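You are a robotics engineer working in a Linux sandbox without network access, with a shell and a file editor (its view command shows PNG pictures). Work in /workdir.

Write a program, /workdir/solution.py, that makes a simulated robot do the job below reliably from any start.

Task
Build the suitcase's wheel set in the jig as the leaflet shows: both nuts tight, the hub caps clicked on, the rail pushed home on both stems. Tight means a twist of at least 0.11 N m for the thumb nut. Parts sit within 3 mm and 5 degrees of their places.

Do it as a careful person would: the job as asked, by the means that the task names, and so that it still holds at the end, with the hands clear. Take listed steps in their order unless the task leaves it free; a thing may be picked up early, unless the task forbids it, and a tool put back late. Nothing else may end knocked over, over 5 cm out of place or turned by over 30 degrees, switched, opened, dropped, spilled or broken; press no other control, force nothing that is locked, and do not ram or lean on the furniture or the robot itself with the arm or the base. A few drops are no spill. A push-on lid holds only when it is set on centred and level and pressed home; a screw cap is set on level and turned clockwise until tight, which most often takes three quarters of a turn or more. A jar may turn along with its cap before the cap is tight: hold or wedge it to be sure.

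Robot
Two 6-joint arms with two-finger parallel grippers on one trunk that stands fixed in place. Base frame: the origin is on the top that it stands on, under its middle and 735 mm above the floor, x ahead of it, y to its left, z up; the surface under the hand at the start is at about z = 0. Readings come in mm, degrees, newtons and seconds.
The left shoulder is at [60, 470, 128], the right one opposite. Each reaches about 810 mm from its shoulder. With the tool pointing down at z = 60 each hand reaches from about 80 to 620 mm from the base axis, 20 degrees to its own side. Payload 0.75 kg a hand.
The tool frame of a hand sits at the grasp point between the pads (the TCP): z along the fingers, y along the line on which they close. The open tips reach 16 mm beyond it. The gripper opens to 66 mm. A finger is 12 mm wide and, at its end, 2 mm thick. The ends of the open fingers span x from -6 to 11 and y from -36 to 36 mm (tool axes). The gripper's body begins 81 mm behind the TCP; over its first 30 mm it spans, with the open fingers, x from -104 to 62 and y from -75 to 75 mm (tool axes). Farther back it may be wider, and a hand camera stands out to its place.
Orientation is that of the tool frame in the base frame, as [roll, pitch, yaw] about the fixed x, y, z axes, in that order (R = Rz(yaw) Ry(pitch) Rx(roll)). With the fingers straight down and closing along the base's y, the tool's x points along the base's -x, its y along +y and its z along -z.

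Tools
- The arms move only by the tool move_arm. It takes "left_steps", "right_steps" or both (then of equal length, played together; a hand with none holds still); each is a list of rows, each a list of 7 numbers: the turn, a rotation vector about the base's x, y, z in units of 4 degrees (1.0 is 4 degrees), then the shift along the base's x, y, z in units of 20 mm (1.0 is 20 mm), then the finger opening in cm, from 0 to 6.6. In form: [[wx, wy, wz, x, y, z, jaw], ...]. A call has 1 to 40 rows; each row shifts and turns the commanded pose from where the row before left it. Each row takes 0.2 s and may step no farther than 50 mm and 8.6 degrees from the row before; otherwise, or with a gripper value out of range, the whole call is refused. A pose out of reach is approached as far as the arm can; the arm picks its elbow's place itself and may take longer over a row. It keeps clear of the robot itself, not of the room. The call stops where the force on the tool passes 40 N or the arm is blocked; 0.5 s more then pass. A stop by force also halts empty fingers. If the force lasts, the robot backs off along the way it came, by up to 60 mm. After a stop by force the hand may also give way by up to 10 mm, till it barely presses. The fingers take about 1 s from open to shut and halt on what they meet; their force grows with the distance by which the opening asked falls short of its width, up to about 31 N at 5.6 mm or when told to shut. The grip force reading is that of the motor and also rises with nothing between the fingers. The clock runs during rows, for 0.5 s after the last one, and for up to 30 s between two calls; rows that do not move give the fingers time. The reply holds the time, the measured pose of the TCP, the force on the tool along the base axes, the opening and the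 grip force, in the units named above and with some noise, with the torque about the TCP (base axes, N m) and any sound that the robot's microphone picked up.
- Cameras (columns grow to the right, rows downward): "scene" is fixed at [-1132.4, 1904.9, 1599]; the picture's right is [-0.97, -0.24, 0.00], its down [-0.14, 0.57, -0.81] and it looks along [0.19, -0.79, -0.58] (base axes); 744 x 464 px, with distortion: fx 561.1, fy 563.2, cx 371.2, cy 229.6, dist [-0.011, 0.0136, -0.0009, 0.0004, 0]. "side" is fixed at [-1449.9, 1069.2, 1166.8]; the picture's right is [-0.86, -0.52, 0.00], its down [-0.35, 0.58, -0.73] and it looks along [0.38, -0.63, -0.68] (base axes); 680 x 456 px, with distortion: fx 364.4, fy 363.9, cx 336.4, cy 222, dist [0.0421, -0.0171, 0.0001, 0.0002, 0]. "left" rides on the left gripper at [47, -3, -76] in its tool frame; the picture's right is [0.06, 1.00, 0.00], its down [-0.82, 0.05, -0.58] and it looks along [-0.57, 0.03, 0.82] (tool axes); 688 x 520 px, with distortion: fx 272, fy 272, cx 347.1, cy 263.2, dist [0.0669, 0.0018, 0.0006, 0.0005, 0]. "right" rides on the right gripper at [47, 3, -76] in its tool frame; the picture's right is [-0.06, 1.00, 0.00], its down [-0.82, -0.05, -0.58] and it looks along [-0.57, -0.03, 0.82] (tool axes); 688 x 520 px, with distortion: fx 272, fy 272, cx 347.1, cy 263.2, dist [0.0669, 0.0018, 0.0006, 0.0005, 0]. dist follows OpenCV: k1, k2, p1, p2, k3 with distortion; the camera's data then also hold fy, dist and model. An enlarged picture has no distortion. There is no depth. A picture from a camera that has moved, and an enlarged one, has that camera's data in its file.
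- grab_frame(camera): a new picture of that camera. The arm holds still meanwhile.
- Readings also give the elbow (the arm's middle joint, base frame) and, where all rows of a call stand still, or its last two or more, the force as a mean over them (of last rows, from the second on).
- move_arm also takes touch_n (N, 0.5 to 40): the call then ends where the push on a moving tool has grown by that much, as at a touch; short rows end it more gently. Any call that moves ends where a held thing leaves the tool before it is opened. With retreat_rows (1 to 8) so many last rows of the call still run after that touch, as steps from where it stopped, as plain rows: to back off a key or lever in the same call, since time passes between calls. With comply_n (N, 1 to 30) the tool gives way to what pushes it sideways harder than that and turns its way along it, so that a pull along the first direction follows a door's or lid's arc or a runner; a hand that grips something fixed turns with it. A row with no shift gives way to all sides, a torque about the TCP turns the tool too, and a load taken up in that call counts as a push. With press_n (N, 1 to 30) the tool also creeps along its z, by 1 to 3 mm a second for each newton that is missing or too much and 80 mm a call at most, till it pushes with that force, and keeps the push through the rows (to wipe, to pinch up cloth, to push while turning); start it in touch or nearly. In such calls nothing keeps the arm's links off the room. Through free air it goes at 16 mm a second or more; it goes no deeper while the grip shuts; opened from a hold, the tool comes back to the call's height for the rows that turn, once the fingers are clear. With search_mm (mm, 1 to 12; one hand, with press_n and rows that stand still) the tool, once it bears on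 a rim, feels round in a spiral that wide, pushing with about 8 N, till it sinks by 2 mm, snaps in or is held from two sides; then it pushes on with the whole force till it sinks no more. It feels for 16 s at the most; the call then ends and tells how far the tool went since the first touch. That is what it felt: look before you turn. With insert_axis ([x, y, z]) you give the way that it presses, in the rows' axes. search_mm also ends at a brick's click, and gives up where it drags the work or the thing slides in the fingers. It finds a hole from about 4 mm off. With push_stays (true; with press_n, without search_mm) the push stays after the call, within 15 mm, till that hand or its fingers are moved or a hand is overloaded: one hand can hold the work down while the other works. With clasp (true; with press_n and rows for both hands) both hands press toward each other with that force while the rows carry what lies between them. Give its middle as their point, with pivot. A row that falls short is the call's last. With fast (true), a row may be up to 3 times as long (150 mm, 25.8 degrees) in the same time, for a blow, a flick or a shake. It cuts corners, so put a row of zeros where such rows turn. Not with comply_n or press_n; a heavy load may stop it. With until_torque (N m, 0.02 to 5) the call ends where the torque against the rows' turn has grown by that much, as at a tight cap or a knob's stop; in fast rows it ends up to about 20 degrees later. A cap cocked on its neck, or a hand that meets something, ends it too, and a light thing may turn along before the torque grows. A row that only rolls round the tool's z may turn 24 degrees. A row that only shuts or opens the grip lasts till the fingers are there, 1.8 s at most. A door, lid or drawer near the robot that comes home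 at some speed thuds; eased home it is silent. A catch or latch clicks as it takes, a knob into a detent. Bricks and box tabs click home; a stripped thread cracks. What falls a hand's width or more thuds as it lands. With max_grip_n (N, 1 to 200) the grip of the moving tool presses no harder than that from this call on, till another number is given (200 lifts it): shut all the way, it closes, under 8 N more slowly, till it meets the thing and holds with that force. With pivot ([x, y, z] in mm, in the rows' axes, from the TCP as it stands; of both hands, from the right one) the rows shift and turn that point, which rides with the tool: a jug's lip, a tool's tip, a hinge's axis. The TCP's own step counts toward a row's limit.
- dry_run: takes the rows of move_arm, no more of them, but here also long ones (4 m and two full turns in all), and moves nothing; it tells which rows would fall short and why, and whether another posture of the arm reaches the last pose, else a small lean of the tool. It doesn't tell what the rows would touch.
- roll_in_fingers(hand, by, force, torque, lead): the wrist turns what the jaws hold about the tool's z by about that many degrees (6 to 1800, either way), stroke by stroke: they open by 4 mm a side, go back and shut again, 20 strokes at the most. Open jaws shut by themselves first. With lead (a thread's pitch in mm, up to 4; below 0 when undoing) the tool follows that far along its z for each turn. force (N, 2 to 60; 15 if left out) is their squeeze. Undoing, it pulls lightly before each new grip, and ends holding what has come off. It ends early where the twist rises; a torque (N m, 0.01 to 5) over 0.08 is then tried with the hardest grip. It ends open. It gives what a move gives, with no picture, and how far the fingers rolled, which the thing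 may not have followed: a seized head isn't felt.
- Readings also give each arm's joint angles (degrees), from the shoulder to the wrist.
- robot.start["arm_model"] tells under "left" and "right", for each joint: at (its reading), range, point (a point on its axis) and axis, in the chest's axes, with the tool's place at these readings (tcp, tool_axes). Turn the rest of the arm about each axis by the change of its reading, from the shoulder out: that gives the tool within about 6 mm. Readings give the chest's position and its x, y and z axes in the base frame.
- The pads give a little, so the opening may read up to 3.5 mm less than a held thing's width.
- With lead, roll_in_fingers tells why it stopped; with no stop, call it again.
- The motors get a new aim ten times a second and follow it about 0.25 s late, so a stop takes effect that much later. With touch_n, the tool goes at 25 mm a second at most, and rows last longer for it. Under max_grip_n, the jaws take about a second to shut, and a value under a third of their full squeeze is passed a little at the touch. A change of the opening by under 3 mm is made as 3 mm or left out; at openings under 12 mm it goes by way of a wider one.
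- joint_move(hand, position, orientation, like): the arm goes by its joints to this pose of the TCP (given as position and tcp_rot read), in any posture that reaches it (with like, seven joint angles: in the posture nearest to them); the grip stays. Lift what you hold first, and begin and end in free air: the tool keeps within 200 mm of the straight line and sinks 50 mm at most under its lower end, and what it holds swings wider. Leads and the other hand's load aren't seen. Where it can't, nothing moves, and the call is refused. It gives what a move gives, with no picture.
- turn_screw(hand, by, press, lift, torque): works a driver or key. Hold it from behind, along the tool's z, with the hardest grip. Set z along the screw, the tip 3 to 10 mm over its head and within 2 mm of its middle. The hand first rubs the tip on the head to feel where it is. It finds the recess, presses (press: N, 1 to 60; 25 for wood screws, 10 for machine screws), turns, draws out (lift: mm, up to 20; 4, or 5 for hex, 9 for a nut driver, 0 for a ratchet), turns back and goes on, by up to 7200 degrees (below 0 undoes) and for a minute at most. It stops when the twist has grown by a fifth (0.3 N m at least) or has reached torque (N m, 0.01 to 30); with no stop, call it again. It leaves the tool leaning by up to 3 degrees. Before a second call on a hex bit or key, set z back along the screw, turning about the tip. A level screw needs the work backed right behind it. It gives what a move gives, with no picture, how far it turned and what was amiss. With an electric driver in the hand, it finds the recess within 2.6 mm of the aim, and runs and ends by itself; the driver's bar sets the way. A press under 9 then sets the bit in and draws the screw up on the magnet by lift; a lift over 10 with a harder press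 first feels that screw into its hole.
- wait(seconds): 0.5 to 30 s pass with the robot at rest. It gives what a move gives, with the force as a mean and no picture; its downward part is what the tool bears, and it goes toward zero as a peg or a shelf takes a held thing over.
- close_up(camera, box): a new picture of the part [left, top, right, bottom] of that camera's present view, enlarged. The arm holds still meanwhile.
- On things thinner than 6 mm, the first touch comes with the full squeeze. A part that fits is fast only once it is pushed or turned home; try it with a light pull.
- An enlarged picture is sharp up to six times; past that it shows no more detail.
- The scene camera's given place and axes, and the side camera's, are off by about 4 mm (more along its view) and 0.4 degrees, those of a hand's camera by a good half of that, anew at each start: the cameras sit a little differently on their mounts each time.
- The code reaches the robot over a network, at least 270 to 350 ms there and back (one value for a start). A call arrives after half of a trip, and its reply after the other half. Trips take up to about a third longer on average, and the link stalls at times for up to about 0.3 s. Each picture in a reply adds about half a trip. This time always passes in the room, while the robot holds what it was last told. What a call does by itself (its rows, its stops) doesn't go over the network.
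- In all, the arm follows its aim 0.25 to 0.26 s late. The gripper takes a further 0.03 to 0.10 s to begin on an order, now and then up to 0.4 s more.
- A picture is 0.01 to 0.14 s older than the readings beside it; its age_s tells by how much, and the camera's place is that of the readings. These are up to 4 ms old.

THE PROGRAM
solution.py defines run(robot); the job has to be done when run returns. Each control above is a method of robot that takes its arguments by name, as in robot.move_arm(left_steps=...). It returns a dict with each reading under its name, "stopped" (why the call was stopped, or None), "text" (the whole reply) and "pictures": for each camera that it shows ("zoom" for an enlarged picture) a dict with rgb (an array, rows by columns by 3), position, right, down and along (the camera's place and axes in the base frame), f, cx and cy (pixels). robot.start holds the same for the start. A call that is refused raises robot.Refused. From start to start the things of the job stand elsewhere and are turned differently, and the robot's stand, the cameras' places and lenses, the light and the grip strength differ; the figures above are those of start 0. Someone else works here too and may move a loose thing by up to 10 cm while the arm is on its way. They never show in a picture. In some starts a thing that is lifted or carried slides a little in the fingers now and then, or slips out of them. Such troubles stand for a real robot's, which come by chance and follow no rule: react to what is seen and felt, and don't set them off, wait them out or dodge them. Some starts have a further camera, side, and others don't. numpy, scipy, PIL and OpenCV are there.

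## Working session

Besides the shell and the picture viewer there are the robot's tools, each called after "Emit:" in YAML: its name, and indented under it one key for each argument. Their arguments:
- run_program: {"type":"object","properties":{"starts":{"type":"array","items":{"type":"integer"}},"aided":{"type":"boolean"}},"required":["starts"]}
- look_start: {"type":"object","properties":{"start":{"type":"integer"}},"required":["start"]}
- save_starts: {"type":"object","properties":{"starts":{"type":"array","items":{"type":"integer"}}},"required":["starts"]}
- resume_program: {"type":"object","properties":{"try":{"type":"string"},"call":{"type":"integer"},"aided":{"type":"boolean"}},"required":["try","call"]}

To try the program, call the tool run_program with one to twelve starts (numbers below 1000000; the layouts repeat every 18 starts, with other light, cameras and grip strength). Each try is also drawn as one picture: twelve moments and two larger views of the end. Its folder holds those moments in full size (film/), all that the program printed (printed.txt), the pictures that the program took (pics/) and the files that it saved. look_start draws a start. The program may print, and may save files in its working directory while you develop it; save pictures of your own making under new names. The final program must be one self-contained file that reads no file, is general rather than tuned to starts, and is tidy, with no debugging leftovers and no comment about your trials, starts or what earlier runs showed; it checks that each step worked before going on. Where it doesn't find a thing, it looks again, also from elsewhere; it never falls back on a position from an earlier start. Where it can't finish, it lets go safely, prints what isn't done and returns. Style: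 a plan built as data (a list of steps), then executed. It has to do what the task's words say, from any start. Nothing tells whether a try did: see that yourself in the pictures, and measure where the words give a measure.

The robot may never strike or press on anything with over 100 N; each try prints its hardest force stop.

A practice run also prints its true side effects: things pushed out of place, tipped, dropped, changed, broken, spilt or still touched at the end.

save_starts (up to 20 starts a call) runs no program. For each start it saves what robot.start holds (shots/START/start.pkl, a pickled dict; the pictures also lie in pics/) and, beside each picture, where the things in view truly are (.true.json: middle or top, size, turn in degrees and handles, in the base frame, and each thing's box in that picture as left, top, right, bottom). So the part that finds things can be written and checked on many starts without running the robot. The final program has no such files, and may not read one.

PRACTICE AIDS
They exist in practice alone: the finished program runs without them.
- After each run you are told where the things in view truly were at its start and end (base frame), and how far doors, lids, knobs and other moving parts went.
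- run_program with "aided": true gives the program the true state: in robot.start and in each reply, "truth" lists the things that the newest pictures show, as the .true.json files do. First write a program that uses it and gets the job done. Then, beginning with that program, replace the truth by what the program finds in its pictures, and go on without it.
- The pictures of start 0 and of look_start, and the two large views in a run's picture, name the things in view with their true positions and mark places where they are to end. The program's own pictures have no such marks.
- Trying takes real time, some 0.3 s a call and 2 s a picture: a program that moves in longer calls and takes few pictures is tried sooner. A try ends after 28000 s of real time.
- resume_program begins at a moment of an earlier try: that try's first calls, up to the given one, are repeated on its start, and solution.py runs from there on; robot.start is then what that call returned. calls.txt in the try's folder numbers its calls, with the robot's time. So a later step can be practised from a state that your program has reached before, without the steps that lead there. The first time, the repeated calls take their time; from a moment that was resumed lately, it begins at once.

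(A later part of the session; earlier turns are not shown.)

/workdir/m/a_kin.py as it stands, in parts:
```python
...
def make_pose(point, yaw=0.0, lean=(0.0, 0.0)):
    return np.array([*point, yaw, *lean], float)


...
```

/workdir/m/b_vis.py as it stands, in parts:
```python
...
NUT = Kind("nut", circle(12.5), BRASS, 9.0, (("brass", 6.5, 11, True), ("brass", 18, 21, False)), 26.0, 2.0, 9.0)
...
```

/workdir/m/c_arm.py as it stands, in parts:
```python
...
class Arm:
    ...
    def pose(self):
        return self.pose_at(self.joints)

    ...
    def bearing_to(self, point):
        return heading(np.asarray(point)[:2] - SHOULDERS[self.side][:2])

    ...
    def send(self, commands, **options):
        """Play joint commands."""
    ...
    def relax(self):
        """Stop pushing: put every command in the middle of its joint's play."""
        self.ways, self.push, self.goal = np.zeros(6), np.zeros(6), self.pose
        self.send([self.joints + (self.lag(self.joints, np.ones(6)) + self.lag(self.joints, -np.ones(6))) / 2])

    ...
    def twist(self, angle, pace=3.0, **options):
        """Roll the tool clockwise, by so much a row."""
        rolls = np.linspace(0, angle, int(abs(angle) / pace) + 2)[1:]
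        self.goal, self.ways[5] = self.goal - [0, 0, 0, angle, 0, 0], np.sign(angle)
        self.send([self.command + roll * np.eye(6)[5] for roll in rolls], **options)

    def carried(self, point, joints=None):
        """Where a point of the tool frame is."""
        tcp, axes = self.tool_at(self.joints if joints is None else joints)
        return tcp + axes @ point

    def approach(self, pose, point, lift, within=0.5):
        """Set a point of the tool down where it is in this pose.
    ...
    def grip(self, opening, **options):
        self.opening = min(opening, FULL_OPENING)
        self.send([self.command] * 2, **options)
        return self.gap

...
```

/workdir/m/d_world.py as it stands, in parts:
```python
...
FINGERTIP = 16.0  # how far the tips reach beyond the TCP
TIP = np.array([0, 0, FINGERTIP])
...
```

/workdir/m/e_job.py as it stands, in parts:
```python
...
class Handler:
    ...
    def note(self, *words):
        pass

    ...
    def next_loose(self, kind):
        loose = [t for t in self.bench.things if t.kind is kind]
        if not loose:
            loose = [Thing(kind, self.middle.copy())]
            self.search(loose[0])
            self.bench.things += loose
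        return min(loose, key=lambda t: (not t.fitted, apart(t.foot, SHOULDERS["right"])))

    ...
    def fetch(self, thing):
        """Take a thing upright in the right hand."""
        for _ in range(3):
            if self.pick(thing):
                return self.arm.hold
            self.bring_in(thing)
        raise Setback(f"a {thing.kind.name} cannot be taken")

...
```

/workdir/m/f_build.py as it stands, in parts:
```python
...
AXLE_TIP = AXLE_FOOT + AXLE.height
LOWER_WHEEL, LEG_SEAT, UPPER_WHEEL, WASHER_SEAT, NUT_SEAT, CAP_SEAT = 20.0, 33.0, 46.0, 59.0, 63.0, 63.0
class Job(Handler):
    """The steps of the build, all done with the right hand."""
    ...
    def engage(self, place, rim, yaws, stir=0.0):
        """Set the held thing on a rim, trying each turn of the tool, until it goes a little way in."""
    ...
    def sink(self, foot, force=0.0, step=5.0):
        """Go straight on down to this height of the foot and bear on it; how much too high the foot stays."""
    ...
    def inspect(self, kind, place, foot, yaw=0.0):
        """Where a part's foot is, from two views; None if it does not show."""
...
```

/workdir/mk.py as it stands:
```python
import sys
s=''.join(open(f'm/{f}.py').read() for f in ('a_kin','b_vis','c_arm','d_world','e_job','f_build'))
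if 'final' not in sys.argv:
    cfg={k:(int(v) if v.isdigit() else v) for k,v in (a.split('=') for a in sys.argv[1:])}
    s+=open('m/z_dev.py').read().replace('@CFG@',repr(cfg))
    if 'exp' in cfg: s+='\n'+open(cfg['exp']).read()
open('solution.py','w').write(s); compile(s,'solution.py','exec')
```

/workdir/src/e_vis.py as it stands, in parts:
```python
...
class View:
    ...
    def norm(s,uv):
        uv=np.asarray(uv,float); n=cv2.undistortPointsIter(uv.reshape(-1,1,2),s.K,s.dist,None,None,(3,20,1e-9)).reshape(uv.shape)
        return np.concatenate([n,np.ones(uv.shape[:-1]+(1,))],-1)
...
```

```bash
cd /workdir; cat m/e_job.py; sed -n '826,836p' runs/028_start0/calls.txt | cut -c1-400
```

```text
# ---------------------------------------------------------------- moving parts about

SURVEY = {
    "left": [(260, 220, 250, -15, 0, 20), (210, 230, 250, -15, -10, 20), (240, 20, 250, 15, -10, 20),
             (310, 100, 250, 30, -10, 20), (370, 120, 250, 0, -10, 20), (410, 120, 250, 0, -20, 20),
             (470, 130, 250, 60, -20, -10), (350, 80, 150, 10, 0, -20), (260, 60, 140, 30, 15, 0),
             (200, 40, 130, -10, -15, -10), (240, 0, 150, -60, 0, 15), (330, 20, 150, -110, -15, 0),
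             (330, 60, 130, -150, 0, -10)],
    "right": [(330, -430, 250, 15, -20, 20), (310, -430, 250, 0, -10, 20), (100, -250, 250, -15, 10, 10),
              (150, -200, 250, 15, -10, 20), (220, -90, 250, 15, 10, 20), (310, -90, 250, 135, -20, -20),
              (250, -200, 250, 105, -20, 0), (100, -330, 250, 105, -20, -10), (330, -420, 250, 105, -20, -20),
              (460, -310, 250, 120, -20, -20), (470, -180, 250, 120, -20, -20), (380, -130, 150, 120, -10, -15),
              (260, -120, 150, 90, 15, 0), (330, -60, 130, 10, 10, -15), (420, -240, 140, 60, 0, -20),
              (260, -240, 140, -30, 20, 20), (400, -340, 150, -60, -20, 0), (300, -330, 160, -100, 0, 15),
              (400, -280, 120, 0, 0, 0), (400, -110, 120, 0, 0, 0), (330, -220, 260, 0, -20, -20), (250, -20, 110, 60, 0, 0)]}
PARKING = {"left": make_pose((280, 380, 300), -20), "right": make_pose((300, -420, 230), 10)}


@dataclass
class Hold:
    """A thing in a hand."""
    thing: Thing
    foot: np.ndarray  # in the tool frame
    yaw: float  # the thing's turn less the tool's
    pitch: float  # the tool's lean about its y at which the thing is level

    def pose_for(self, foot, yaw):
        """The pose, at this turn of the tool, that puts the thing's foot there."""
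        pose = make_pose(foot, yaw, self.pitch * unit(yaw - 90)[:2])
        pose[:3] -= axes_of(pose) @ self.foot
        return pose


class Handler:
    """Finds loose parts, takes them and carries them, with one arm at a time."""

    def __init__(self, robot):
        self.robot = robot
        self.arms = {side: Arm(robot, side) for side in ("left", "right")}
        self.arm = self.busy = self.arms["right"]
        self.missing = []

    def note(self, *words):
        pass

    # -- getting about

    def high(self, arm, pose, z=TRAVEL):
        """This pose at travelling height, drawn in toward the shoulder as far as need be."""
        pose = at_height(pose, max(z, pose[2]))
        while arm.joints_for(pose)[2] < 28:
            pose[:3] -= 4 * unit(arm.bearing_to(pose))
        return pose

    def rise(self, arm):
        here = arm.pose
        if here[2] < TRAVEL - 10:
            clear = here + [*(-min(HOVER, TRAVEL - here[2]) * axes_of(here)[:, 2]), 0, 0, 0]
            arm.move(self.high(arm, clear, 0), self.high(arm, clear), step=25)
        if arm.played > 40:
            arm.restart(self.high(arm, arm.pose + [0, 0, 5, 0, 0, 0]))

    def use(self, arm):
        """Get the other arm out of the way."""
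        if arm is not self.busy:
            self.park(self.busy)
        self.busy = arm

    def travel(self, arm, pose):
        """Go to a pose over the top of everything."""
        self.use(arm)
        if apart(arm.pose, pose) > 12 or abs(arm.pose[3] - pose[3]) > 12 or arm.played == np.inf:
            self.rise(arm)
            arm.glide(self.high(arm, pose), pose)
        else:
            arm.glide(pose, step=25)

    def park(self, arm):
        self.rise(arm)
        parking = PARKING[arm.side]
        over = self.high(arm, (arm.pose + parking) / 2, parking[2])
        arm.move(self.high(arm, arm.pose, 220), over, parking)

    # -- the survey

    def survey(self):
        pictures, marks = {}, {}
        for side, arm in self.arms.items():
            arm.restart(self.high(arm, arm.pose, 300))
        for side, arm in self.arms.items():
            shots = []
            for pose in SURVEY[side]:
                self.travel(arm, np.array(pose, float))
                shots.append((arm.reading, arm.picture()))
            *marks[side], misfit = arm.calibrate(shots)
            pictures[side] = [picture for _, picture in shots]
            self.note("calibrated", side, len(marks[side][0]), misfit, arm.errors)
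        self.align_arms(marks)
        plans = {side: [Plan.below(self.arms[side].view_of(p)) for p in pictures[side]] for side in pictures}
        jig = find_jig([fit for plan in plans["right"] for fit in detect(plan, SCREW)])
        if jig is None:
            raise Setback("the jig was not found")
        self.middle, self.yaw = jig
        self.stations = self.middle * [1, 1, 0] + POCKET_PLACES @ about(2, self.yaw).T
        self.bench = Bench(plans["right"] + plans["left"])
        self.bench.things += [Thing(STACK, station.copy()) for station in self.stations]
        self.note("jig", self.middle, self.yaw, [(t.kind.name, *t.foot[:2].round().tolist()) for t in self.bench.things])

    def align_arms(self, marks):
        """Turn each arm's world about its shoulder until the landmarks that both saw fall together."""
        def swung(side, angle):
            shoulder = SHOULDERS[side][:2]
            return (marks[side][1] - shoulder) @ about(2, angle)[:2, :2].T + shoulder

        angles = np.zeros(2)
        for gate in (40, 15, 5):
            near = apart(swung("left", angles[0])[:, None], swung("right", angles[1])[None]) < gate
            i, j = np.nonzero(near & (marks["left"][0][:, None] == marks["right"][0]))
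            angles = least_squares(lambda a: np.append(swung("left", a[0])[i] - swung("right", a[1])[j], 0.3 * a),
                                   angles, loss="soft_l1").x
        self.arms["left"].errors[0] += angles[0]
        self.arms["right"].errors[0] += angles[1]
        self.note("aligned", angles, len(i))

    # -- finding loose parts

    def level(self, point):
        """The height of what a part at this place stands on."""
        local = (point - self.middle) @ about(2, self.yaw)
        return BOARD_TOP if np.all(abs(local[:2]) < BOARD_HALF) else 0.0

    def sight(self, plan, thing):
        """Update a loose thing from a plan; how far it has moved, or None if it does not show."""
        kind, others = thing.kind, [t for t in self.bench.things if t is not thing]
        fits = [fit for level in (0, BOARD_TOP) for fit in detect(plan, kind, level)
                if level == (thing.foot[2] if apart(fit.centre, thing.foot) < 8 else self.level(fit.centre))
                and all(apart(fit.centre, t.foot) > 15 for t in others)]
        if not fits:
            return None
        fit = min(fits, key=lambda f: apart(f.centre, thing.foot))
        moved = apart(fit.centre, thing.foot)
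        thing.foot, thing.yaw = fit.centre - [0, 0, kind.face], fit.yaw
        self.note("sight", kind.name, thing.foot, moved, fit.growth, fit.share)
        return moved

    def search(self, thing):
        """Look for a thing from the survey's poses, beginning near where it last was."""
        lookouts = [(self.arms[side], np.array(pose, float)) for side in SURVEY for pose in SURVEY[side]]
        lookouts.sort(key=lambda look: apart(look[1][:3] + look[1][2] * axes_of(look[1])[:, 2], thing.foot)
                      + 60 * (look[0] is not self.busy))
        for arm, pose in lookouts:
            arm.opening = 0 if arm.hold else FULL_OPENING
            self.travel(arm, pose)
            if self.sight(Plan.below(arm.look()), thing) is not None:
                return
        raise Setback(f"a {thing.kind.name} cannot be found")

    def still_there(self, arm, thing):
        """Look at a thing from where the hand is; if it has gone, find it again."""
        yaw, view = thing.yaw, arm.look()
        moved = self.sight(Plan.around(view, thing.foot, 160, thing.foot[2] + thing.kind.face), thing)
        if moved is None:
            self.search(thing)
            return False
        if thing.kind is RAIL:
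            return moved < 15 and self.trace_rail(view, thing)
        return moved < 10 and (thing.kind is not LEG or abs(wrap(thing.yaw - yaw)) < 8)

    def over_rail(self, arm, rail):
        """Go where the camera looks straight down on the rail's middle, with the rail across the picture."""
        bearing = arm.bearing_to(rail.foot)
        yaws = bearing + wrap(rail.yaw + np.array([90, -90]) - bearing)
        poses = [make_pose(rail.foot + 47 * unit(yaw) + [0, 0, 180], yaw) for yaw in sorted(yaws, key=lambda yaw: abs(yaw - bearing))]
        self.travel(arm, next((pose for pose in poses if arm.reaches(pose)), self.high(arm, poses[0])))

    def trace_rail(self, view, rail):
        for span in (9.0, 3.0):
            fit = view.fit(RAIL.outline, RAIL.colour, rail.foot + [0, 0, RAIL.face], rail.yaw, span)
            self.note("rail", fit and (fit.centre, fit.yaw, fit.growth, fit.share, fit.contrast))
            if fit is None:
                return False
            rail.foot[:2], rail.yaw = fit.centre[:2], fit.yaw
        return fit.share > 0.5

    def next_loose(self, kind):
        loose = [t for t in self.bench.things if t.kind is kind]
        if not loose:
            loose = [Thing(kind, self.middle.copy())]
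            self.search(loose[0])
            self.bench.things += loose
        return min(loose, key=lambda t: (not t.fitted, apart(t.foot, SHOULDERS["right"])))

    # -- taking and leaving them

    def choose_grasp(self, thing, upright):
        arms = [self.arm] if upright else self.arms.values()
        options = sorted((grasp[0] + (0.5 if arm is not self.busy else 0), arm.side, *grasp[1:])
                         for arm in arms for grasp in grasps(self.bench, arm, thing, upright))
        for cost, side, *grasp in options[:25]:
            arm, pose = self.arms[side], grasp_pose(thing, *grasp)
            if upright and cost > 6:
                break
            cramped = min(apart(pose, (0, 0)), apart(pose, SHOULDERS[side])) < 240
            if cramped:
                self.use(arm)
            if not cramped or arm.permits(self.high(arm, arm.pose), self.high(arm, hover_over(pose)), hover_over(pose), pose):
                self.note("grasp", thing.kind.name, side, cost, np.array(grasp))
                return arm, grasp
        return None, None

    def pick(self, thing, upright=True):
        """Take a thing and tell with which arm; None if there is no grasp, or no upright one for the right hand."""
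        for _ in range(4):
            arm, grasp = self.choose_grasp(thing, upright)
            if arm is None:
                return None
            yaw, arm.opening = thing.yaw, FULL_OPENING
            if thing.kind is RAIL:
                self.over_rail(arm, thing)
            else:
                self.travel(arm, hover_over(grasp_pose(thing, *grasp)))
            if self.still_there(arm, thing):
                if thing.kind in (LEG, RAIL):
                    grasp[0] += wrap(thing.yaw - yaw, 180)
                if thing.kind is RAIL:
                    self.travel(arm, hover_over(grasp_pose(thing, *grasp)))
                self.close_on(arm, thing, grasp_pose(thing, *grasp))
                self.bench.things.remove(thing)
                return arm
        raise Setback(f"a {thing.kind.name} keeps moving")

    def close_on(self, arm, thing, pose):
        kind = thing.kind
        arm.opening = opening_for(kind)
        above = pose - np.append(max(kind.height - kind.tips + 8, 14) * axes_of(pose)[:, 2], [0, 0, 0])
        for _ in range(3):
            arm.glide(above, step=20)
            if apart(arm.pose, above) < 2.5:
                break
        arm.approach(pose, TIP, 5)
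        if arm.pose[2] - pose[2] > 1.5:
            arm.press(dip=arm.pose[2] - pose[2])
        self.note("at grasp", arm.pose - pose)
        if arm.pose[2] - pose[2] > 3.5:
            raise Setback(f"the fingers did not get down round the {kind.name}")
        arm.grip(0)
        self.note("gap", arm.gap, arm.pose - pose)
        if not kind.fits(arm.gap):
            raise Setback(f"the {kind.name} is not in the fingers")
        axes = axes_of(arm.pose)
        foot = (thing.foot - arm.pose[:3]) @ axes
        arm.hold = Hold(thing, foot * [1, 0, 1], thing.yaw - arm.pose[3], np.degrees(np.arcsin(-axes[2, 0])))
        self.check_hold(arm)

    def check_hold(self, arm):
        """Measure where the thing sits in the fingers."""
        hold, kind = arm.hold, arm.hold.thing.kind
        if not kind.fits(arm.gap):
            raise Setback(f"the {kind.name} has slipped out")
        fit = kind is not RAIL and self.measure(arm, kind, arm.carried(hold.foot), arm.pose[3] + hold.yaw)
        if fit:
            hold.foot = (fit.centre - arm.pose[:3]) @ axes_of(arm.pose)
            hold.yaw = fit.yaw - arm.pose[3]

    def measure(self, arm, kind, foot, yaw=0.0, span=3.0):
        """Fit a part's outline in an enlarged view, near this place of its foot; None if it does not show."""
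        face = foot + [0, 0, kind.face]
        self.view = arm.look_closely(face, np.linalg.norm(kind.outline.points, axis=1).max() + 10)
        fit = self.view.fit(kind.outline, kind.colour, face, yaw, span)
        self.note("measure", kind.name, "z", foot[2], fit and (fit.centre - face, fit.yaw - yaw, fit.growth, fit.share, fit.contrast))
        if fit and fit.share > 0.33:
            fit.centre[2] = foot[2]
            return fit

    def let_go(self, arm):
        thing = arm.hold.thing
        thing.foot, thing.yaw = arm.carried(arm.hold.foot), arm.pose[3] + arm.hold.yaw
        arm.relax()
        arm.grip(thing.kind.width + 12)
        arm.hold = None
        return thing

    def set_down(self, arm):
        """Put a held thing on a free spot where the right hand can work on it upright."""
        hold, thing, options = arm.hold, arm.hold.thing, []
        spots = np.moveaxis(np.mgrid[120:520:12, -500:110:12, :1], 0, -1).reshape(-1, 3).astype(float)
        room, reach = self.bench.room(spots + [0, 0, 2]), apart(spots, SHOULDERS["right"])
        fine = (room > (WHEEL if thing.kind is BEARING else thing.kind).width / 2 + 8) & (reach > 260) & (reach < 530) & (apart(spots, (0, 0)) > 170)
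        costs = apart(spots, arm.pose) / 300 - np.minimum(room, 60) / 15
        for spot, cost in sorted(zip(spots[fine].tolist(), costs[fine]), key=lambda option: option[1]):
            for turn in (0, -25, 25, -50, 50, -90, 90, -140, 140):
                yaw = arm.bearing_to(spot) + turn + (180 if hold.pitch < -3 else 0)
                pose = hold.pose_for(spot, arm.bearing_to(spot) + wrap(yaw - arm.bearing_to(spot)))
                if arm.reaches(pose, 32) and arm.reaches(hover_over(pose), 28):
                    middles, radii = Thing(thing.kind, np.array(spot), yaw + hold.yaw).discs()
                    hand = pose[:3] + hand_points(opening_for(thing.kind)) @ axes_of(pose).T
                    tight = max(0, 14 - (self.bench.room(middles) - radii).min()) + max(0, 8 - self.bench.room(hand).min())
                    options.append((cost + tight + abs(turn) / 100, spot, pose.tolist()))
            if len(options) > 150:
                break
        if not options:
            raise Setback("there is no free spot")
        cost, spot, pose = min(options)
        pose = np.array(pose)
        self.note("set down", spot, cost, pose)
        self.travel(arm, hover_over(pose))
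        arm.move(pose + [0, 0, 10, 0, 0, 0], step=20)
        arm.move(pose - [0, 0, 1.5, 0, 0, 0], step=5)
        self.bench.things.append(self.let_go(arm))
        thing.foot[2] = 0

    def bring_in(self, thing):
        """Ferry a thing to where the right hand can work on it upright."""
        arm = self.pick(thing, upright=False)
        if arm is None:
            raise Setback(f"a {thing.kind.name} is out of reach")
        self.set_down(arm)

    def fetch(self, thing):
        """Take a thing upright in the right hand."""
        for _ in range(3):
            if self.pick(thing):
                return self.arm.hold
            self.bring_in(thing)
        raise Setback(f"a {thing.kind.name} cannot be taken")

    def recover(self):
        """Empty the working hand, and find what has slipped out of it."""
        arm = self.busy
        if arm.hold and arm.hold.thing.kind.fits(arm.gap):
            arm.relax()
            self.set_down(arm)
        arm.grip(max(arm.gap + 12, 30))
        self.rise(arm)
        if arm.hold:
            thing, thing.foot, arm.hold = arm.hold.thing, arm.pose[:3] * [1, 1, 0], None
            self.search(thing)
            self.bench.things.append(thing)


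826 1453.7 s move_arm
827 1455.2 s move_arm
828 1463.7 s move_arm
829 1465.3 s move_arm
830 1466.8 s move_arm
831 1468.6 s move_arm
832 1472.9 s move_arm
833 1474.5 s move_arm
834 1476.5 s move_arm
835 1477.6 s joint_move
836 1482.4 s move_arm
```

```bash
cd /workdir; cat m/a_kin.py m/b_vis.py
```

```text
"""Build the suitcase's wheel set in its jig.

Both hands first survey the table and calibrate themselves on the round parts that they see.
The left hand ferries what the right one cannot reach; the right hand does the building.
Lengths are in mm and angles in degrees, in the base frame.
"""
from dataclasses import dataclass

import cv2
import numpy as np
from scipy import ndimage
from scipy.optimize import least_squares
from scipy.spatial.transform import Rotation

# ---------------------------------------------------------------- kinematics
# A pose is [x, y, z, yaw, lean about x, lean about y] of the TCP; without lean the tool points down.

SHOULDERS = {"left": np.array([60.0, 470.0, 128.0]), "right": np.array([60.0, -470.0, 128.0])}
UPPER_ARM, FOREARM, HAND, ELBOW_OFFSET = 305.9, 300.0, 199.75, 11.235
JOINT_LIMITS = np.array([[-170, -100, 6, -170, 8, -168], [170, 67, 172, 170, 122, 168]])
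DOWN = np.diag([-1.0, 1.0, -1.0])


def about(axis, angle):
    """Rotation matrices about the axis 1 (y) or 2 (z)."""
    c, s = np.cos(np.radians(angle)), np.sin(np.radians(angle))
    i, j = (axis + 1) % 3, (axis + 2) % 3
    matrix = np.zeros(np.shape(angle) + (3, 3))
    matrix[..., axis, axis], matrix[..., i, i], matrix[..., j, j] = 1, c, c
    matrix[..., i, j], matrix[..., j, i] = -s, s
    return matrix


def rotation(vector):
    return Rotation.from_rotvec(vector, degrees=True).as_matrix()


def unit(angle):
    """Level unit vectors at these headings."""
    a = np.radians(angle)
    return np.stack([np.cos(a), np.sin(a), np.zeros_like(a)], -1)


def heading(vector):
    return np.degrees(np.arctan2(vector[1], vector[0]))


def wrap(angle, period=360):
    return (angle + period / 2) % period - period / 2


def apart(a, b):
    """Level distance between points."""
    return np.linalg.norm(np.asarray(a)[..., :2] - np.asarray(b)[..., :2], axis=-1)


def make_pose(point, yaw=0.0, lean=(0.0, 0.0)):
    return np.array([*point, yaw, *lean], float)


def at_height(pose, z):
    return np.array([*pose[:2], z, *pose[3:]], float)


def axes_of(pose):
    return rotation([pose[4], pose[5], 0]) @ about(2, pose[3]) @ DOWN


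def pose_of(point, axes, near_yaw):
    normal = np.cross([0, 0, -1], axes[:, 2])
    lean = normal / max(np.linalg.norm(normal), 1e-9) * np.degrees(np.arccos(np.clip(-axes[2, 2], -1, 1)))
    yaw = heading((rotation(-lean) @ axes @ DOWN)[:, 0])
    return make_pose(point, near_yaw + wrap(yaw - near_yaw), lean[:2])


def forward(side, joints):
    """The TCP's place and axes for one set of joint angles, or for many."""
    q = np.moveaxis(joints, -1, 0)
    waist = about(2, q[0])
    forearm = waist @ about(1, q[1] + q[2])
    axes = forearm @ about(2, q[3]) @ about(1, q[4]) @ about(2, q[5])
    elbow = SHOULDERS[side] + UPPER_ARM * (waist @ about(1, q[1] + ELBOW_OFFSET))[..., 2]
    return elbow + FOREARM * forearm[..., 2] + HAND * axes[..., 2], axes


def inverse(side, point, axes):
    """Joint angles with the elbow up; out of reach, the arm is stretched toward the point."""
    wrist = point - HAND * axes[:, 2] - SHOULDERS[side]
    span = min(np.linalg.norm(wrist), UPPER_ARM + FOREARM - 0.01)
    slope = np.degrees(np.arctan2(np.hypot(*wrist[:2]), wrist[2]))
    upper = np.degrees(np.arccos((UPPER_ARM**2 + span**2 - FOREARM**2) / (2 * UPPER_ARM * span)))
    lower = np.degrees(np.arccos((FOREARM**2 + span**2 - UPPER_ARM**2) / (2 * FOREARM * span)))
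    waist, shoulder = heading(wrist), slope - upper - ELBOW_OFFSET
    m = (about(2, waist) @ about(1, slope + lower)).T @ axes
    return np.array([waist, shoulder, slope + lower - shoulder, heading(m[:, 2]),
                     np.degrees(np.arccos(np.clip(m[2, 2], -1, 1))), heading([-m[2, 0], m[2, 1]])])


# ---------------------------------------------------------------- seeing

TABLE_TINT = np.array([-0.22, -0.17])  # log(red / green) and log(blue / green) of the table in white light
FINGER_SHADE = np.array([[0, 228], [272, 184], [278, 240], [170, 519], [0, 519]])  # an open finger, with a margin
RED, BRASS, BLUE, PALE, STEEL, GREY = (1, -1, 0), (1, 0, -1), (0, -1, 1), (0.3, 0.2, 0.5), (-0.6, 0, 1), None


def colour_ratios(rgb):
    smooth = cv2.GaussianBlur(rgb, (0, 0), 0.8) + 3
    return np.log(smooth[..., 0] / smooth[..., 1]), np.log(smooth[..., 2] / smooth[..., 1]), smooth[..., 1]


def colour_cast(pictures):
    """A camera's cast, from the green table that fills the top of its pictures."""
    a, b, light = colour_ratios(np.vstack([p["rgb"][:200:2, ::2] for p in pictures]).astype(np.float32))
    lit = light > 50
    table = lit & (a + b > -1.0) & (a < np.percentile(a[lit], 15) + 0.08) & (b < 0.1)
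    return np.array([np.median(a[table]), np.median(b[table])]) - TABLE_TINT


class View:
    """A picture without its colour cast, and the place and axes of the camera that took it."""

    def __init__(self, picture, cast, place, axes):
        self.rgb = picture["rgb"] * np.exp([-cast[0], 0, -cast[1]]).astype(np.float32)
        self.f, self.middle = picture["f"], np.array([picture["cx"], picture["cy"]])
        self.distortion = np.array(picture.get("dist", np.zeros(5)), float)
        self.place, self.axes = place, axes

    def project(self, points):
        local = (np.asarray(points, float) - self.place) @ self.axes
        x, y = np.moveaxis(local[..., :2] / np.maximum(local[..., 2:], 1e-3), -1, 0)
        k1, k2, p1, p2 = self.distortion[:4]
        r2 = x * x + y * y
        k = 1 + k1 * r2 + k2 * r2 * r2
        bent = [x * k + 2 * p1 * x * y + p2 * (r2 + 2 * x * x), y * k + p1 * (r2 + 2 * y * y) + 2 * p2 * x * y]
        return np.clip(np.stack(bent, -1) * self.f + self.middle, -1e4, 1e4)

    def contains(self, pixels, margin=2):
        return np.all((pixels > margin) & (pixels < np.array(self.rgb.shape[1::-1]) - 1 - margin), -1)

    def slide(self, point, z):
        """The point at height z that lies behind this one in the picture."""
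        ray = np.asarray(point, float) - self.place
        return self.place + ray * (z - self.place[2]) / ray[..., 2:]

    def sample(self, image, points):
        pixels = self.project(points).astype(np.float32)
        return cv2.remap(image, pixels, None, cv2.INTER_LINEAR, borderMode=cv2.BORDER_CONSTANT)

    def fit(self, outline, colour, guess, yaw=0.0, span=2.0):
        """Lay an outline on the edges where a colour fades outward; None if too little of it shows."""
        if colour is GREY:
            a, b, _ = colour_ratios(self.rgb)
            image = -100 * np.minimum(abs(a) + abs(b), 0.4)
        else:
            image = self.rgb @ np.array(colour, np.float32)
        centre, growth = np.array(guess, float), 0.0
        pixel = max(np.linalg.norm(centre - self.place) / self.f, 0.12)
        for reach in (span, min(span, 1 + 2 * pixel), min(span, 0.4 + 2 * pixel)):
            turn = about(2, yaw)
            arms, normals = outline.points @ turn.T, outline.normals @ turn.T
            points = centre + arms + growth * normals
            points[np.sum((self.place - points) * normals, 1) > 0, 2] -= outline.depth
            steps = np.linspace(-1, 1, 61) * (reach + 2 * pixel)
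            lines = points[:, None] + normals[:, None] * steps[:, None]
            seen = self.contains(self.project(lines)).all(1)
            if seen.sum() < 0.4 * len(seen):
                return None
            pace = steps[1] - steps[0]
            slope = -ndimage.gaussian_filter1d(self.sample(image, lines), max(0.7 * pixel / pace, 0.8), order=1, mode="nearest")
            peak = np.where(abs(steps) <= reach, slope, -np.inf).argmax(1).clip(1, 59)
            before, top, after = (slope[np.arange(len(peak)), peak + k] for k in (-1, 0, 1))
            shifts = steps[peak] + pace * np.clip(0.5 * (before - after) / np.minimum(before - 2 * top + after, -1e-6), -1, 1)
            trust = seen * np.clip(top / max(np.percentile(top[seen], 60), 1e-6), 0, 1) ** 2
            system = np.column_stack([normals[:, :2], np.radians(np.cross(arms, normals)[:, 2]), np.ones(len(arms))])
            weights = trust
            for scale in (reach, reach / 2, 2 * pixel, pixel, 0.6 * pixel, 0.6 * pixel):
                normal = system.T @ (system * weights[:, None]) + np.diag([1e-3, 1e-3, 1e-5, 0.5])
                change = np.linalg.solve(normal, system.T @ (weights * shifts) - [0, 0, 0, 0.5 * growth])
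                misses = shifts - system @ change
                weights = trust / (1 + (misses / scale) ** 2) ** 2
            centre[:2] += change[:2]
            yaw, growth = yaw + change[2], growth + change[3]
        share = np.mean((abs(misses) < 0.15 + 0.6 * pixel) & (trust > 0.1))
        return Fit(centre, yaw, growth, share, np.median(top[seen]) / pace * pixel)


@dataclass
class Fit:
    centre: np.ndarray
    yaw: float
    growth: float  # how much wider than its outline the thing looks
    share: float  # how much of the outline lies on edges
    contrast: float


@dataclass
class Outline:
    points: np.ndarray
    normals: np.ndarray
    depth: float = 0.0  # where the side has the top's colour, the near edge lies this much lower


def circle(radius, depth=0.0):
    normals = unit(np.arange(48) * 7.5)
    return Outline(radius * normals, normals, depth)


def polyline(*edges, depth=0.0, pitch=2.5):
    """An outline of straight edges ((x0, y0), (x1, y1)), each running anticlockwise."""
    points, normals = [], []
    for start, end in np.array(edges, float):
        length = np.linalg.norm(end - start)
        n = max(int(length / pitch), 2)
        points += [[*(start + (end - start) * (k + 0.5) / n), 0] for k in range(n)]
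        normals += [[(end - start)[1] / length, (start - end)[0] / length, 0]] * n
    return Outline(np.array(points), np.array(normals), depth)


class Plan:
    """A view laid flat at one height, one cell to the millimetre, with the cells sorted by colour."""

    def __init__(self, view, low, high, z):
        self.view, self.corner = view, np.array([*np.floor(low), z])
        rows, columns = (np.ceil(high) - np.floor(low)).astype(int)
        cells = np.moveaxis(np.mgrid[:rows, :columns, :1], 0, -1)[:, :, 0] + self.corner
        pixels = view.project(cells).astype(np.float32)
        clear = np.ones(view.rgb.shape[:2], np.float32)
        cv2.fillPoly(clear, [FINGER_SHADE, FINGER_SHADE * [-1, 1] + [694, 0]], 0)
        clear, a, b, light = (cv2.remap(layer, pixels, None, cv2.INTER_LINEAR) for layer in (clear, *colour_ratios(view.rgb)))
        self.seen = (clear > 0.99) & (apart(cells, view.place) < 1.3 * (view.place[2] - z))
        table = (a < -0.1) & (b < -0.03) & (a + b < -0.24)
        grey = ~table & (abs(a) < 0.16) & (b > -0.3) & (b < 0.17)
        colours = {"table": table, "grey": grey, "black": grey & (light < 0.62 * ndimage.maximum_filter(light, 19)),
                   "red": (a > 0.38) & (b > -0.35), "brass": (a > 0.12) & (b < -0.95),
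                   "blue": (b >= 0.17) & (a < 0.15), "wood": (a > -0.03) & (b < -0.22)}
        self.colours = {name: (mask & self.seen).astype(np.float32) for name, mask in colours.items()}

    @classmethod
    def below(cls, view, z=10.0):
        """A plan of all that the view shows from steeply above."""
        rays = np.array([[x, y, 1.0] for x in (-1.2, 0, 1.2) for y in (-0.9, -0.3, 0.3)]) @ view.axes.T
        drop = np.maximum(-rays[:, 2], np.hypot(*rays[:, :2].T) / 1.3)
        corners = view.place[:2] + rays[:, :2] * ((view.place[2] - z) / drop)[:, None]
        return cls(view, corners.min(0), corners.max(0), z)

    @classmethod
    def around(cls, view, middle, half, z=10.0):
        return cls(view, np.asarray(middle[:2]) - half, np.asarray(middle[:2]) + half, z)

    def match(self, bands, least):
        """Points round which each band (colour, inner and outer radius, wanted or not) looks as it should."""
        score = np.ones(self.seen.shape, np.float32)
        for colour, inner, outer, wanted in bands:
            radii = np.hypot(*np.mgrid[-int(outer):int(outer) + 1, -int(outer):int(outer) + 1])
            band = ((radii >= inner) & (radii <= outer)).astype(np.float32)
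            hits, seen = (cv2.filter2D(layer, -1, band / band.sum(), borderType=cv2.BORDER_CONSTANT)
                          for layer in (self.colours[colour], self.seen.astype(np.float32)))
            share = np.clip(hits / np.maximum(seen, 0.1), 0, 1)
            score *= (share if wanted else (1 - share) ** 2) * (seen > (0.85 if wanted else 0.6))
        labels, count = ndimage.label(score > least)
        return [self.corner + [*cell, 0] for cell in ndimage.center_of_mass(score, labels, range(1, count + 1))]

    def patches(self, colour, least, most):
        """The cells of every patch of this colour whose area lies in this range."""
        labels, _ = ndimage.label(self.colours[colour])
        for label, box in enumerate(ndimage.find_objects(labels), 1):
            cells = np.argwhere(labels[box][..., None] == label)
            if least < len(cells) < most:
                yield cells + [box[0].start, box[1].start, 0] + self.corner


@dataclass(eq=False)
class Kind:
    """What a kind of part looks like, and how it is held."""
    name: str
    outline: Outline
    colour: tuple  # weights of red, green and blue whose sum falls at the outline
    face: float  # height of the outline over the part's foot
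    bands: tuple = ()
    width: float = 0.0  # between the fingers
    tips: float = 0.0  # height of the fingertips over the part's foot
    height: float = 0.0
    foot: float = 0.0  # height of the foot where the part is laid out

    def fits(self, gap):
        """Whether fingers this far apart hold such a part."""
        return -5 < gap - self.width < 2


LEG_EDGES = (((-49, -24.6), (-30.3, -24.6)), ((-30.3, -24.6), (-7.5, -11.1)), ((-5.3, 10.4), (-30, 0.7)), ((-30, 0.7), (-49, 0.7)))
LEG_BOSS = unit(np.arange(-105, 100, 12.0))


def leg_outline(side=1):
    edges = polyline(*LEG_EDGES)
    flip = [1, side, 1]
    return Outline(np.vstack([edges.points, 11.8 * LEG_BOSS]) * flip, np.vstack([edges.normals, LEG_BOSS]) * flip, 13.0)


RAIL_OUTLINE = polyline(((-97, -11), (97, -11)), ((97, 11), (-97, 11)), depth=43, pitch=8)
RAIL_ENDS = polyline(((100, -8), (100, 8)), ((-100, 8), (-100, -8)), pitch=1.5)
RAIL_OUTLINE = Outline(np.vstack([RAIL_OUTLINE.points, RAIL_ENDS.points]), np.vstack([RAIL_OUTLINE.normals, RAIL_ENDS.normals]), 43.0)

AXLE = Kind("axle", circle(13.4), GREY, 8.0, (("grey", 6, 11.5, True), ("grey", 16.5, 19.5, False)), 8.0, 9.0, 62.0)
WHEEL = Kind("wheel", circle(18.5), PALE, 12.0, (("black", 20.5, 24, True), ("grey", 13.5, 17, True), ("black", 13.5, 17, False)), 52.0, 3.0, 12.0)
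BEARING = Kind("bearing", circle(9.35), RED, 13.0, (("red", 7, 9, True), ("red", 13, 16, False)), 22.0, 6.5, 13.0)
LEG = Kind("leg", leg_outline(), BLUE, 13.0, (), 23.5, 2.0, 13.0)
WASHER = Kind("washer", circle(15.4), PALE, 4.0, (("grey", 7.5, 14, True), ("grey", 19, 22, False)), 31.0, -1.0, 4.0, 18.0)
NUT = Kind("nut", circle(12.5), BRASS, 9.0, (("brass", 6.5, 11, True), ("brass", 18, 21, False)), 26.0, 2.0, 9.0)
CAP = Kind("cap", circle(15.8, 9.0), BLUE, 12.5, (("blue", 0, 14, True), ("blue", 23, 27, False)), 32.0, 3.0, 12.5)
RAIL = Kind("rail", RAIL_OUTLINE, GREY, 43.0, (), 22.0, 22.0, 43.0)
SCREW = Kind("screw", circle(4.0), STEEL, 18.0, (("wood", 0, 2.5, False), ("wood", 5.7, 7.3, True)))
STACK = Kind("castor", circle(26.0), GREY, 0.0, (), 54.0, 0.0, 76.0)
PARTS = (AXLE, WHEEL, BEARING, LEG, WASHER, NUT, CAP, RAIL)
LANDMARKS = (WHEEL, BEARING, WASHER, NUT, SCREW)


def guesses(plan, kind, level):
    """Rough places and turns at which a part of this kind may lie."""
    if kind is LEG:
        for cells in plan.patches("blue", 800, 2600):
            middle = plan.view.slide(cells.mean(0), level + 7)
            along = heading(np.linalg.eigh(np.cov(cells[:, :2].T))[1][:, 1])
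            for yaw in (along - LEG_SLANT, along - LEG_SLANT + 180):
                yield middle - about(2, yaw) @ LEG_MIDDLE, yaw
    elif kind is RAIL:
        grey = cv2.resize(plan.colours["grey"], None, fx=0.25, fy=0.25, interpolation=cv2.INTER_AREA)
        offsets, best = np.moveaxis(np.mgrid[-32:33, -32:33], 0, -1) * 4.0, (0.0,)
        for yaw in range(0, 180, 4):
            along, across = np.moveaxis(abs(offsets @ about(2, yaw)[:2, :2]), -1, 0)
            body, ends = (along < 98) & (across < 10), (along > 108) & (along < 128) & (across < 10)
            flanks = (along < 98) & (across > 14) & (across < 45)
            pattern = body / body.sum() - 0.5 * flanks / flanks.sum() - 0.5 * ends / ends.sum()
            score = cv2.filter2D(grey, -1, pattern.astype(np.float32), borderType=cv2.BORDER_CONSTANT)
            best = max(best, (score.max(), yaw, np.unravel_index(score.argmax(), score.shape)))
        if best[0] > 0.6:
            yield plan.view.slide(plan.corner + [4 * best[2][0] + 1.5, 4 * best[2][1] + 1.5, 0], level + 21), best[1]
    else:
        for point in plan.match(kind.bands, 0.62 if kind is CAP else 0.45):
            yield plan.view.slide(point, level + kind.face - kind.outline.depth / 2), 0.0


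LEG_MIDDLE, LEG_SLANT = np.array([-21.0, -6.6, 0.0]), 19.0


def detect(plan, kind, level=None):
    """The fitted outlines of all parts of this kind that a plan shows, standing at this level."""
    found, level = [], kind.foot if level is None else level
    for point, yaw in guesses(plan, kind, level):
        if kind is RAIL:
            return [Fit(np.array([*point[:2], level + RAIL.face]), yaw, 0.0, 1.0, 0.0)]
        span = {"leg": 5.0, "screw": 1.5}.get(kind.name, 2.5)
        fit = plan.view.fit(kind.outline, kind.colour, [*point[:2], level + kind.face], yaw, span)
        if fit and fit.share > 0.65 and abs(fit.growth) < (0.7 if kind is AXLE else 1.1) and all(apart(fit.centre, f.centre) > 5 for f in found):
            found.append(fit)
    return found
```

```bash
cd /workdir; awk '$2>=818 && $2<=834' runs/028_start0/moves.txt | cut -c1-250; cat lg3.py; ls runs/028_start0 runs/028_start0/film; tail -30 runs/028_start0/printed.txt
```

```text
right 818 37.388 10.309 105.646 -2.315 60.941 -152.129 37.429 9.833 106.137 -2.393 60.732 -152.548 37.482 7.537 106.413 -2.191 60.478 -152.59 0.0 -1.0 1.0 0.0 -1.0 -1.0 0.0
right 819 37.429 9.833 106.137 -2.393 60.732 -152.548 37.446 9.964 106.501 -2.359 60.331 -152.43 37.482 9.862 106.413 -2.191 60.478 -152.59 0.0 1.0 1.0 0.0 -1.0 -1.0 0.0
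right 820 37.446 9.964 106.501 -2.359 60.331 -152.43 37.504 10.167 106.606 -2.414 60.383 -152.336 37.482 9.862 106.413 -2.191 60.478 -152.59 0.0 1.0 1.0 0.0 -1.0 -1.0 0.0
right 821 37.504 10.167 106.606 -2.414 60.383 -152.336 37.48 10.124 106.673 -2.476 60.249 156.404 37.482 9.862 106.413 -2.191 60.478 157.41 0.0 1.0 1.0 0.0 -1.0 1.0 0.0
right 822 37.48 10.124 106.673 -2.476 60.249 156.404 37.502 10.168 106.587 -2.522 60.383 156.442 37.48 8.933 106.282 -2.476 60.274 156.354 0.0 0.0 0.0 0.0 0.0 0.0 0.0
right 823 37.502 10.168 106.587 -2.522 60.383 156.442 37.485 10.175 106.578 -2.504 60.374 156.116 37.48 8.933 106.282 -2.476 60.274 156.354 0.0 0.0 0.0 0.0 0.0 0.0 0.0
right 824 37.485 10.175 106.578 -2.504 60.374 156.116 37.693 10.137 106.644 -2.824 60.222 159.588 37.48 8.933 106.282 -2.476 60.274 159.954 0.0 0.0 0.0 0.0 0.0 1.0 0.0
right 825 37.693 10.137 106.644 -2.824 60.222 159.588 37.703 10.124 106.663 -2.825 60.217 159.598 37.48 8.933 106.282 -2.476 60.274 159.954 0.0 0.0 0.0 0.0 0.0 1.0 0.0
right 826 37.703 10.124 106.663 -2.825 60.217 159.598 37.717 10.164 106.582 -2.853 60.342 159.419 37.703 8.932 106.272 -2.825 60.242 159.548 0.0 0.0 0.0 0.0 0.0 0.0 0.0
right 827 37.717 10.164 106.582 -2.853 60.342 159.419 37.732 10.128 106.616 -2.962 60.31 159.488 37.703 8.932 106.272 -2.825 60.242 159.548 0.0 0.0 0.0 0.0 0.0 0.0 0.0
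right 828 37.732 10.128 106.616 -2.962 60.31 159.488 37.63 10.072 106.548 -2.854 60.294 -151.695 37.703 8.932 106.272 -2.825 60.242 -151.849 0.0 0.0 0.0 0.0 0.0 -1.0 0.0
right 829 37.63 10.072 106.548 -2.854 60.294 -151.695 37.39 9.788 105.86 -2.295 61.013 -152.446 37.357 7.454 105.316 -2.085 60.866 -152.677 -1.0 -1.0 -1.0 1.0 1.0 -1.0 0.0
right 830 37.39 9.788 105.86 -2.295 61.013 -152.446 37.348 10.242 105.886 -2.347 60.891 -152.448 37.357 10.027 105.316 -2.085 60.866 -152.677 -1.0 1.0 -1.0 1.0 1.0 -1.0 0.0
right 831 37.348 10.242 105.886 -2.347 60.891 -152.448 37.316 10.334 105.852 -2.241 61.009 -152.531 37.357 10.027 105.316 -2.085 60.866 -152.677 -1.0 1.0 -1.0 1.0 1.0 -1.0 0.0
right 833 36.775 10.392 105.339 -2.749 60.885 -97.634 36.564 10.385 105.344 -2.816 60.576 -97.618 36.775 10.392 105.339 -2.749 60.885 -97.634 0.0 0.0 0.0 0.0 0.0 0.0 0.0
right 834 36.564 10.385 105.344 -2.816 60.576 -97.618 36.798 5.479 98.029 -2.728 71.569 -97.881 36.834 4.109 97.611 -2.749 71.828 -97.634 1.0 -1.0 -1.0 0.0 1.0 0.0 0.0
import sys,numpy as np,glob
exec(open('m/a_kin.py').read())
np.set_printoptions(precision=2,suppress=True,linewidth=200)
for f in glob.glob(f'runs/{sys.argv[1]}*/moves.txt'):
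    R=np.array([[l.split()[1]]+l.split()[2:27] for l in open(f) if l.startswith(sys.argv[2] if len(sys.argv)>2 else 'right')],float)
    n,R=R[:,0],R[:,1:]; q0,q,c,ways,push=R[:,:6],R[:,6:12],R[:,12:18],R[:,18:24],R[:,24]
    p,ax=forward('right',q); free=(p[:,2]>60)&(push==0)
    for lo in range(int(n.min()),int(n.max()),70):
        s=f'{lo:4d} '
        for j in (0,1,2,4):
            for way in (1,-1):
                m=free&(ways[:,j]==way)&((q-q0)[:,j]*way>1.5)&(n>=lo)&(n<lo+70); y=(c-q)[m,j]
                s+=f'| J{j+1}{"+-"[way<0]} '+(f'{np.median(y):5.2f}({np.std(y):.1f})' if len(y) else ' '*10)
        print(s)
runs/028_start0:
calls.txt
film
film.png
log.txt
moves.txt
pics
printed.txt
solution.py
state15.pkl.gz

runs/028_start0/film:
00_1218s.png
01_1354s.png
02_1509s.png
03_1590s.png
04_1763s.png
05_1956s.png
06_2171s.png
07_2407s.png
08_2672s.png
09_2814s.png
10_3120s.png
11_3452s.png
FAILED 15 thumb nut 1 Setback('a nut keeps moving')
```

View /workdir/start0/pics/000_scene.png

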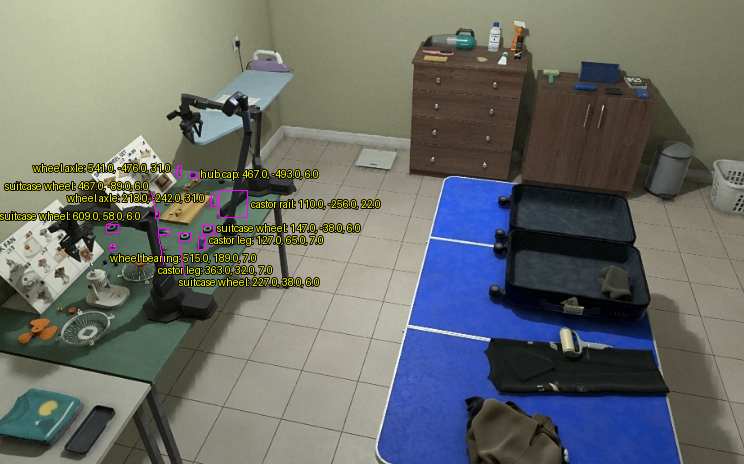

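```bash
cd /workdir; cat > x/e30.py <<'E'
def screw_nut(self, station):
    arm, place = self.arm, self.stations[station]
    self.fetch(self.next_loose(NUT))
    start = make_pose((*place[:2], NUT_SEAT + 3.5 + FINGERTIP), arm.bearing_to(place) + 155)
    self.engage(place, AXLE_TIP + 0.5, [start[3]] * 6)
    self.sink(AXLE_TIP - 5)
    arm.hold = None
    tight = False
    for stroke in range(11):
        arm.grip(0, max_grip_n=16)
        for angle in ([310] if stroke < 6 else [31] * 10):
            try:
                arm.twist(angle, 8.4)
            except Setback as e:
                self.note("setback", e); tight = True; break
            e6 = (arm.sent - arm.joints)[5]
            self.note("stroke", stroke, (arm.pose - start), arm.gap, e6, np.array(arm.reply["right_wrist_torque"]), arm.reply["right_finger_force"])
            if e6 > 3.2: tight = True; break
        if tight:
            arm.relax()
            arm.grip(0, max_grip_n=200)
            for k in range(3 + 5 * station):
                try:
                    arm.twist(2, 0.6)
                    arm.send([arm.command] * 3)
                except Setback as e:
                    self.note("setback", e)
                self.note("over", (arm.sent - arm.joints)[5], arm.joints[5], np.array(arm.reply["right_wrist_torque"]), arm.gap)
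        arm.relax()
        arm.grip(NUT.width + 14, max_grip_n=200)
        if tight:
            break
        arm.twist(arm.pose[3] - start[3], 8.4)
        if np.linalg.norm(arm.carried(TIP) - start[:3] + TIP) > 1.8:
            arm.approach(start, TIP, 2, 0.8)
    self.inspect(NUT, place, NUT_SEAT)
PLAN = [(n, screw_nut if a is Job.screw_nut else a, g) for n, a, g in PLAN]
Job.attempt = lambda s, a, g: a(s, *g)
E
python mk.py resume=runs/026_start0/state15.pkl.gz exp=x/e30.py
```

```text
(no output)
```

Emit:
resume_program:
  try: "026_start0"
  call: 731
  aided: true

```text
start 0: the program ran to its end; ended at 1442 s after 87 calls; force stops 0; side effects: wheel washer1 is still touched; wheel nut0 is still touched; picture: runs/029_start0/film.png
truly, at the start (base frame, mm): wheel axle middle [218.0, -242.0, 31.0], turned -92.0 degrees; wheel bearing middle [515.0, 189.0, 7.0], turned -99.0 degrees; suitcase wheel middle [609.0, 58.0, 6.0], turned 13.0 degrees; wheel bearing middle [273.0, 148.0, 7.0], turned -6.0 degrees; suitcase wheel middle [147.0, -38.0, 6.0], turned -86.0 degrees; castor leg middle [363.0, 32.0, 7.0], turned -95.0 degrees; wheel washer middle [428.0, -366.0, 20.0], turned -103.0 degrees; wheel axle middle [541.0, -476.0, 31.0], turned 143.0 degrees; wheel bearing middle [455.0, -194.0, 7.0], turned 115.0 degrees; suitcase wheel middle [227.0, 38.0, 6.0], turned 140.0 degrees; suitcase wheel middle [467.0, -89.0, 6.0], turned -60.0 degrees; castor leg middle [127.0, 65.0, 7.0], turned 6.0 degrees; wheel washer middle [414.0, -426.0, 20.0], turned -103.0 degrees; castor rail middle [110.0, -256.0, 22.0], turned 77.0 degrees; thumb nut middle [302.0, -342.0, 5.0], turned 116.0 degrees; hub cap middle [467.0, -493.0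, 6.0], turned 48.0 degrees
truly, at the end (base frame, mm): wheel axle middle [375.0, -238.0, 45.0], turned -149.0 degrees; suitcase wheel middle [375.0, -94.0, 52.0], turned -79.0 degrees; wheel bearing middle [375.0, -236.0, 55.0], turned -67.0 degrees; suitcase wheel middle [376.0, -241.0, 29.0], turned -173.0 degrees; castor leg middle [342.0, -101.0, 40.0], turned -89.0 degrees; wheel washer middle [375.0, -94.0, 61.0], turned -166.0 degrees; wheel axle middle [375.0, -94.0, 43.0], turned 149.0 degrees; suitcase wheel middle [375.0, -93.0, 26.0], turned 66.0 degrees; suitcase wheel middle [375.0, -236.0, 54.0], turned -85.0 degrees; castor leg middle [343.0, -249.0, 43.0], turned -84.0 degrees; wheel washer middle [375.0, -235.0, 63.0], turned 156.0 degrees; castor rail middle [110.0, -256.0, 22.0], turned 77.0 degrees; thumb nut middle [375.0, -233.0, 70.0], turned -80.0 degrees; thumb nut middle [464.0, -250.0, 5.0], turned 112.0 degrees; hub cap middle [279.0, -466.0, 6.0], turned -3.0 degrees; washer rest middle [420.0, -396.0, 13.0], turned -103.0 degrees
FAILED 15 thumb nut 1 Setback('the right arm stopped short: stopped in row 1 (right hand): the held thing left the tool; the commanded pose is now the measured one')
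```

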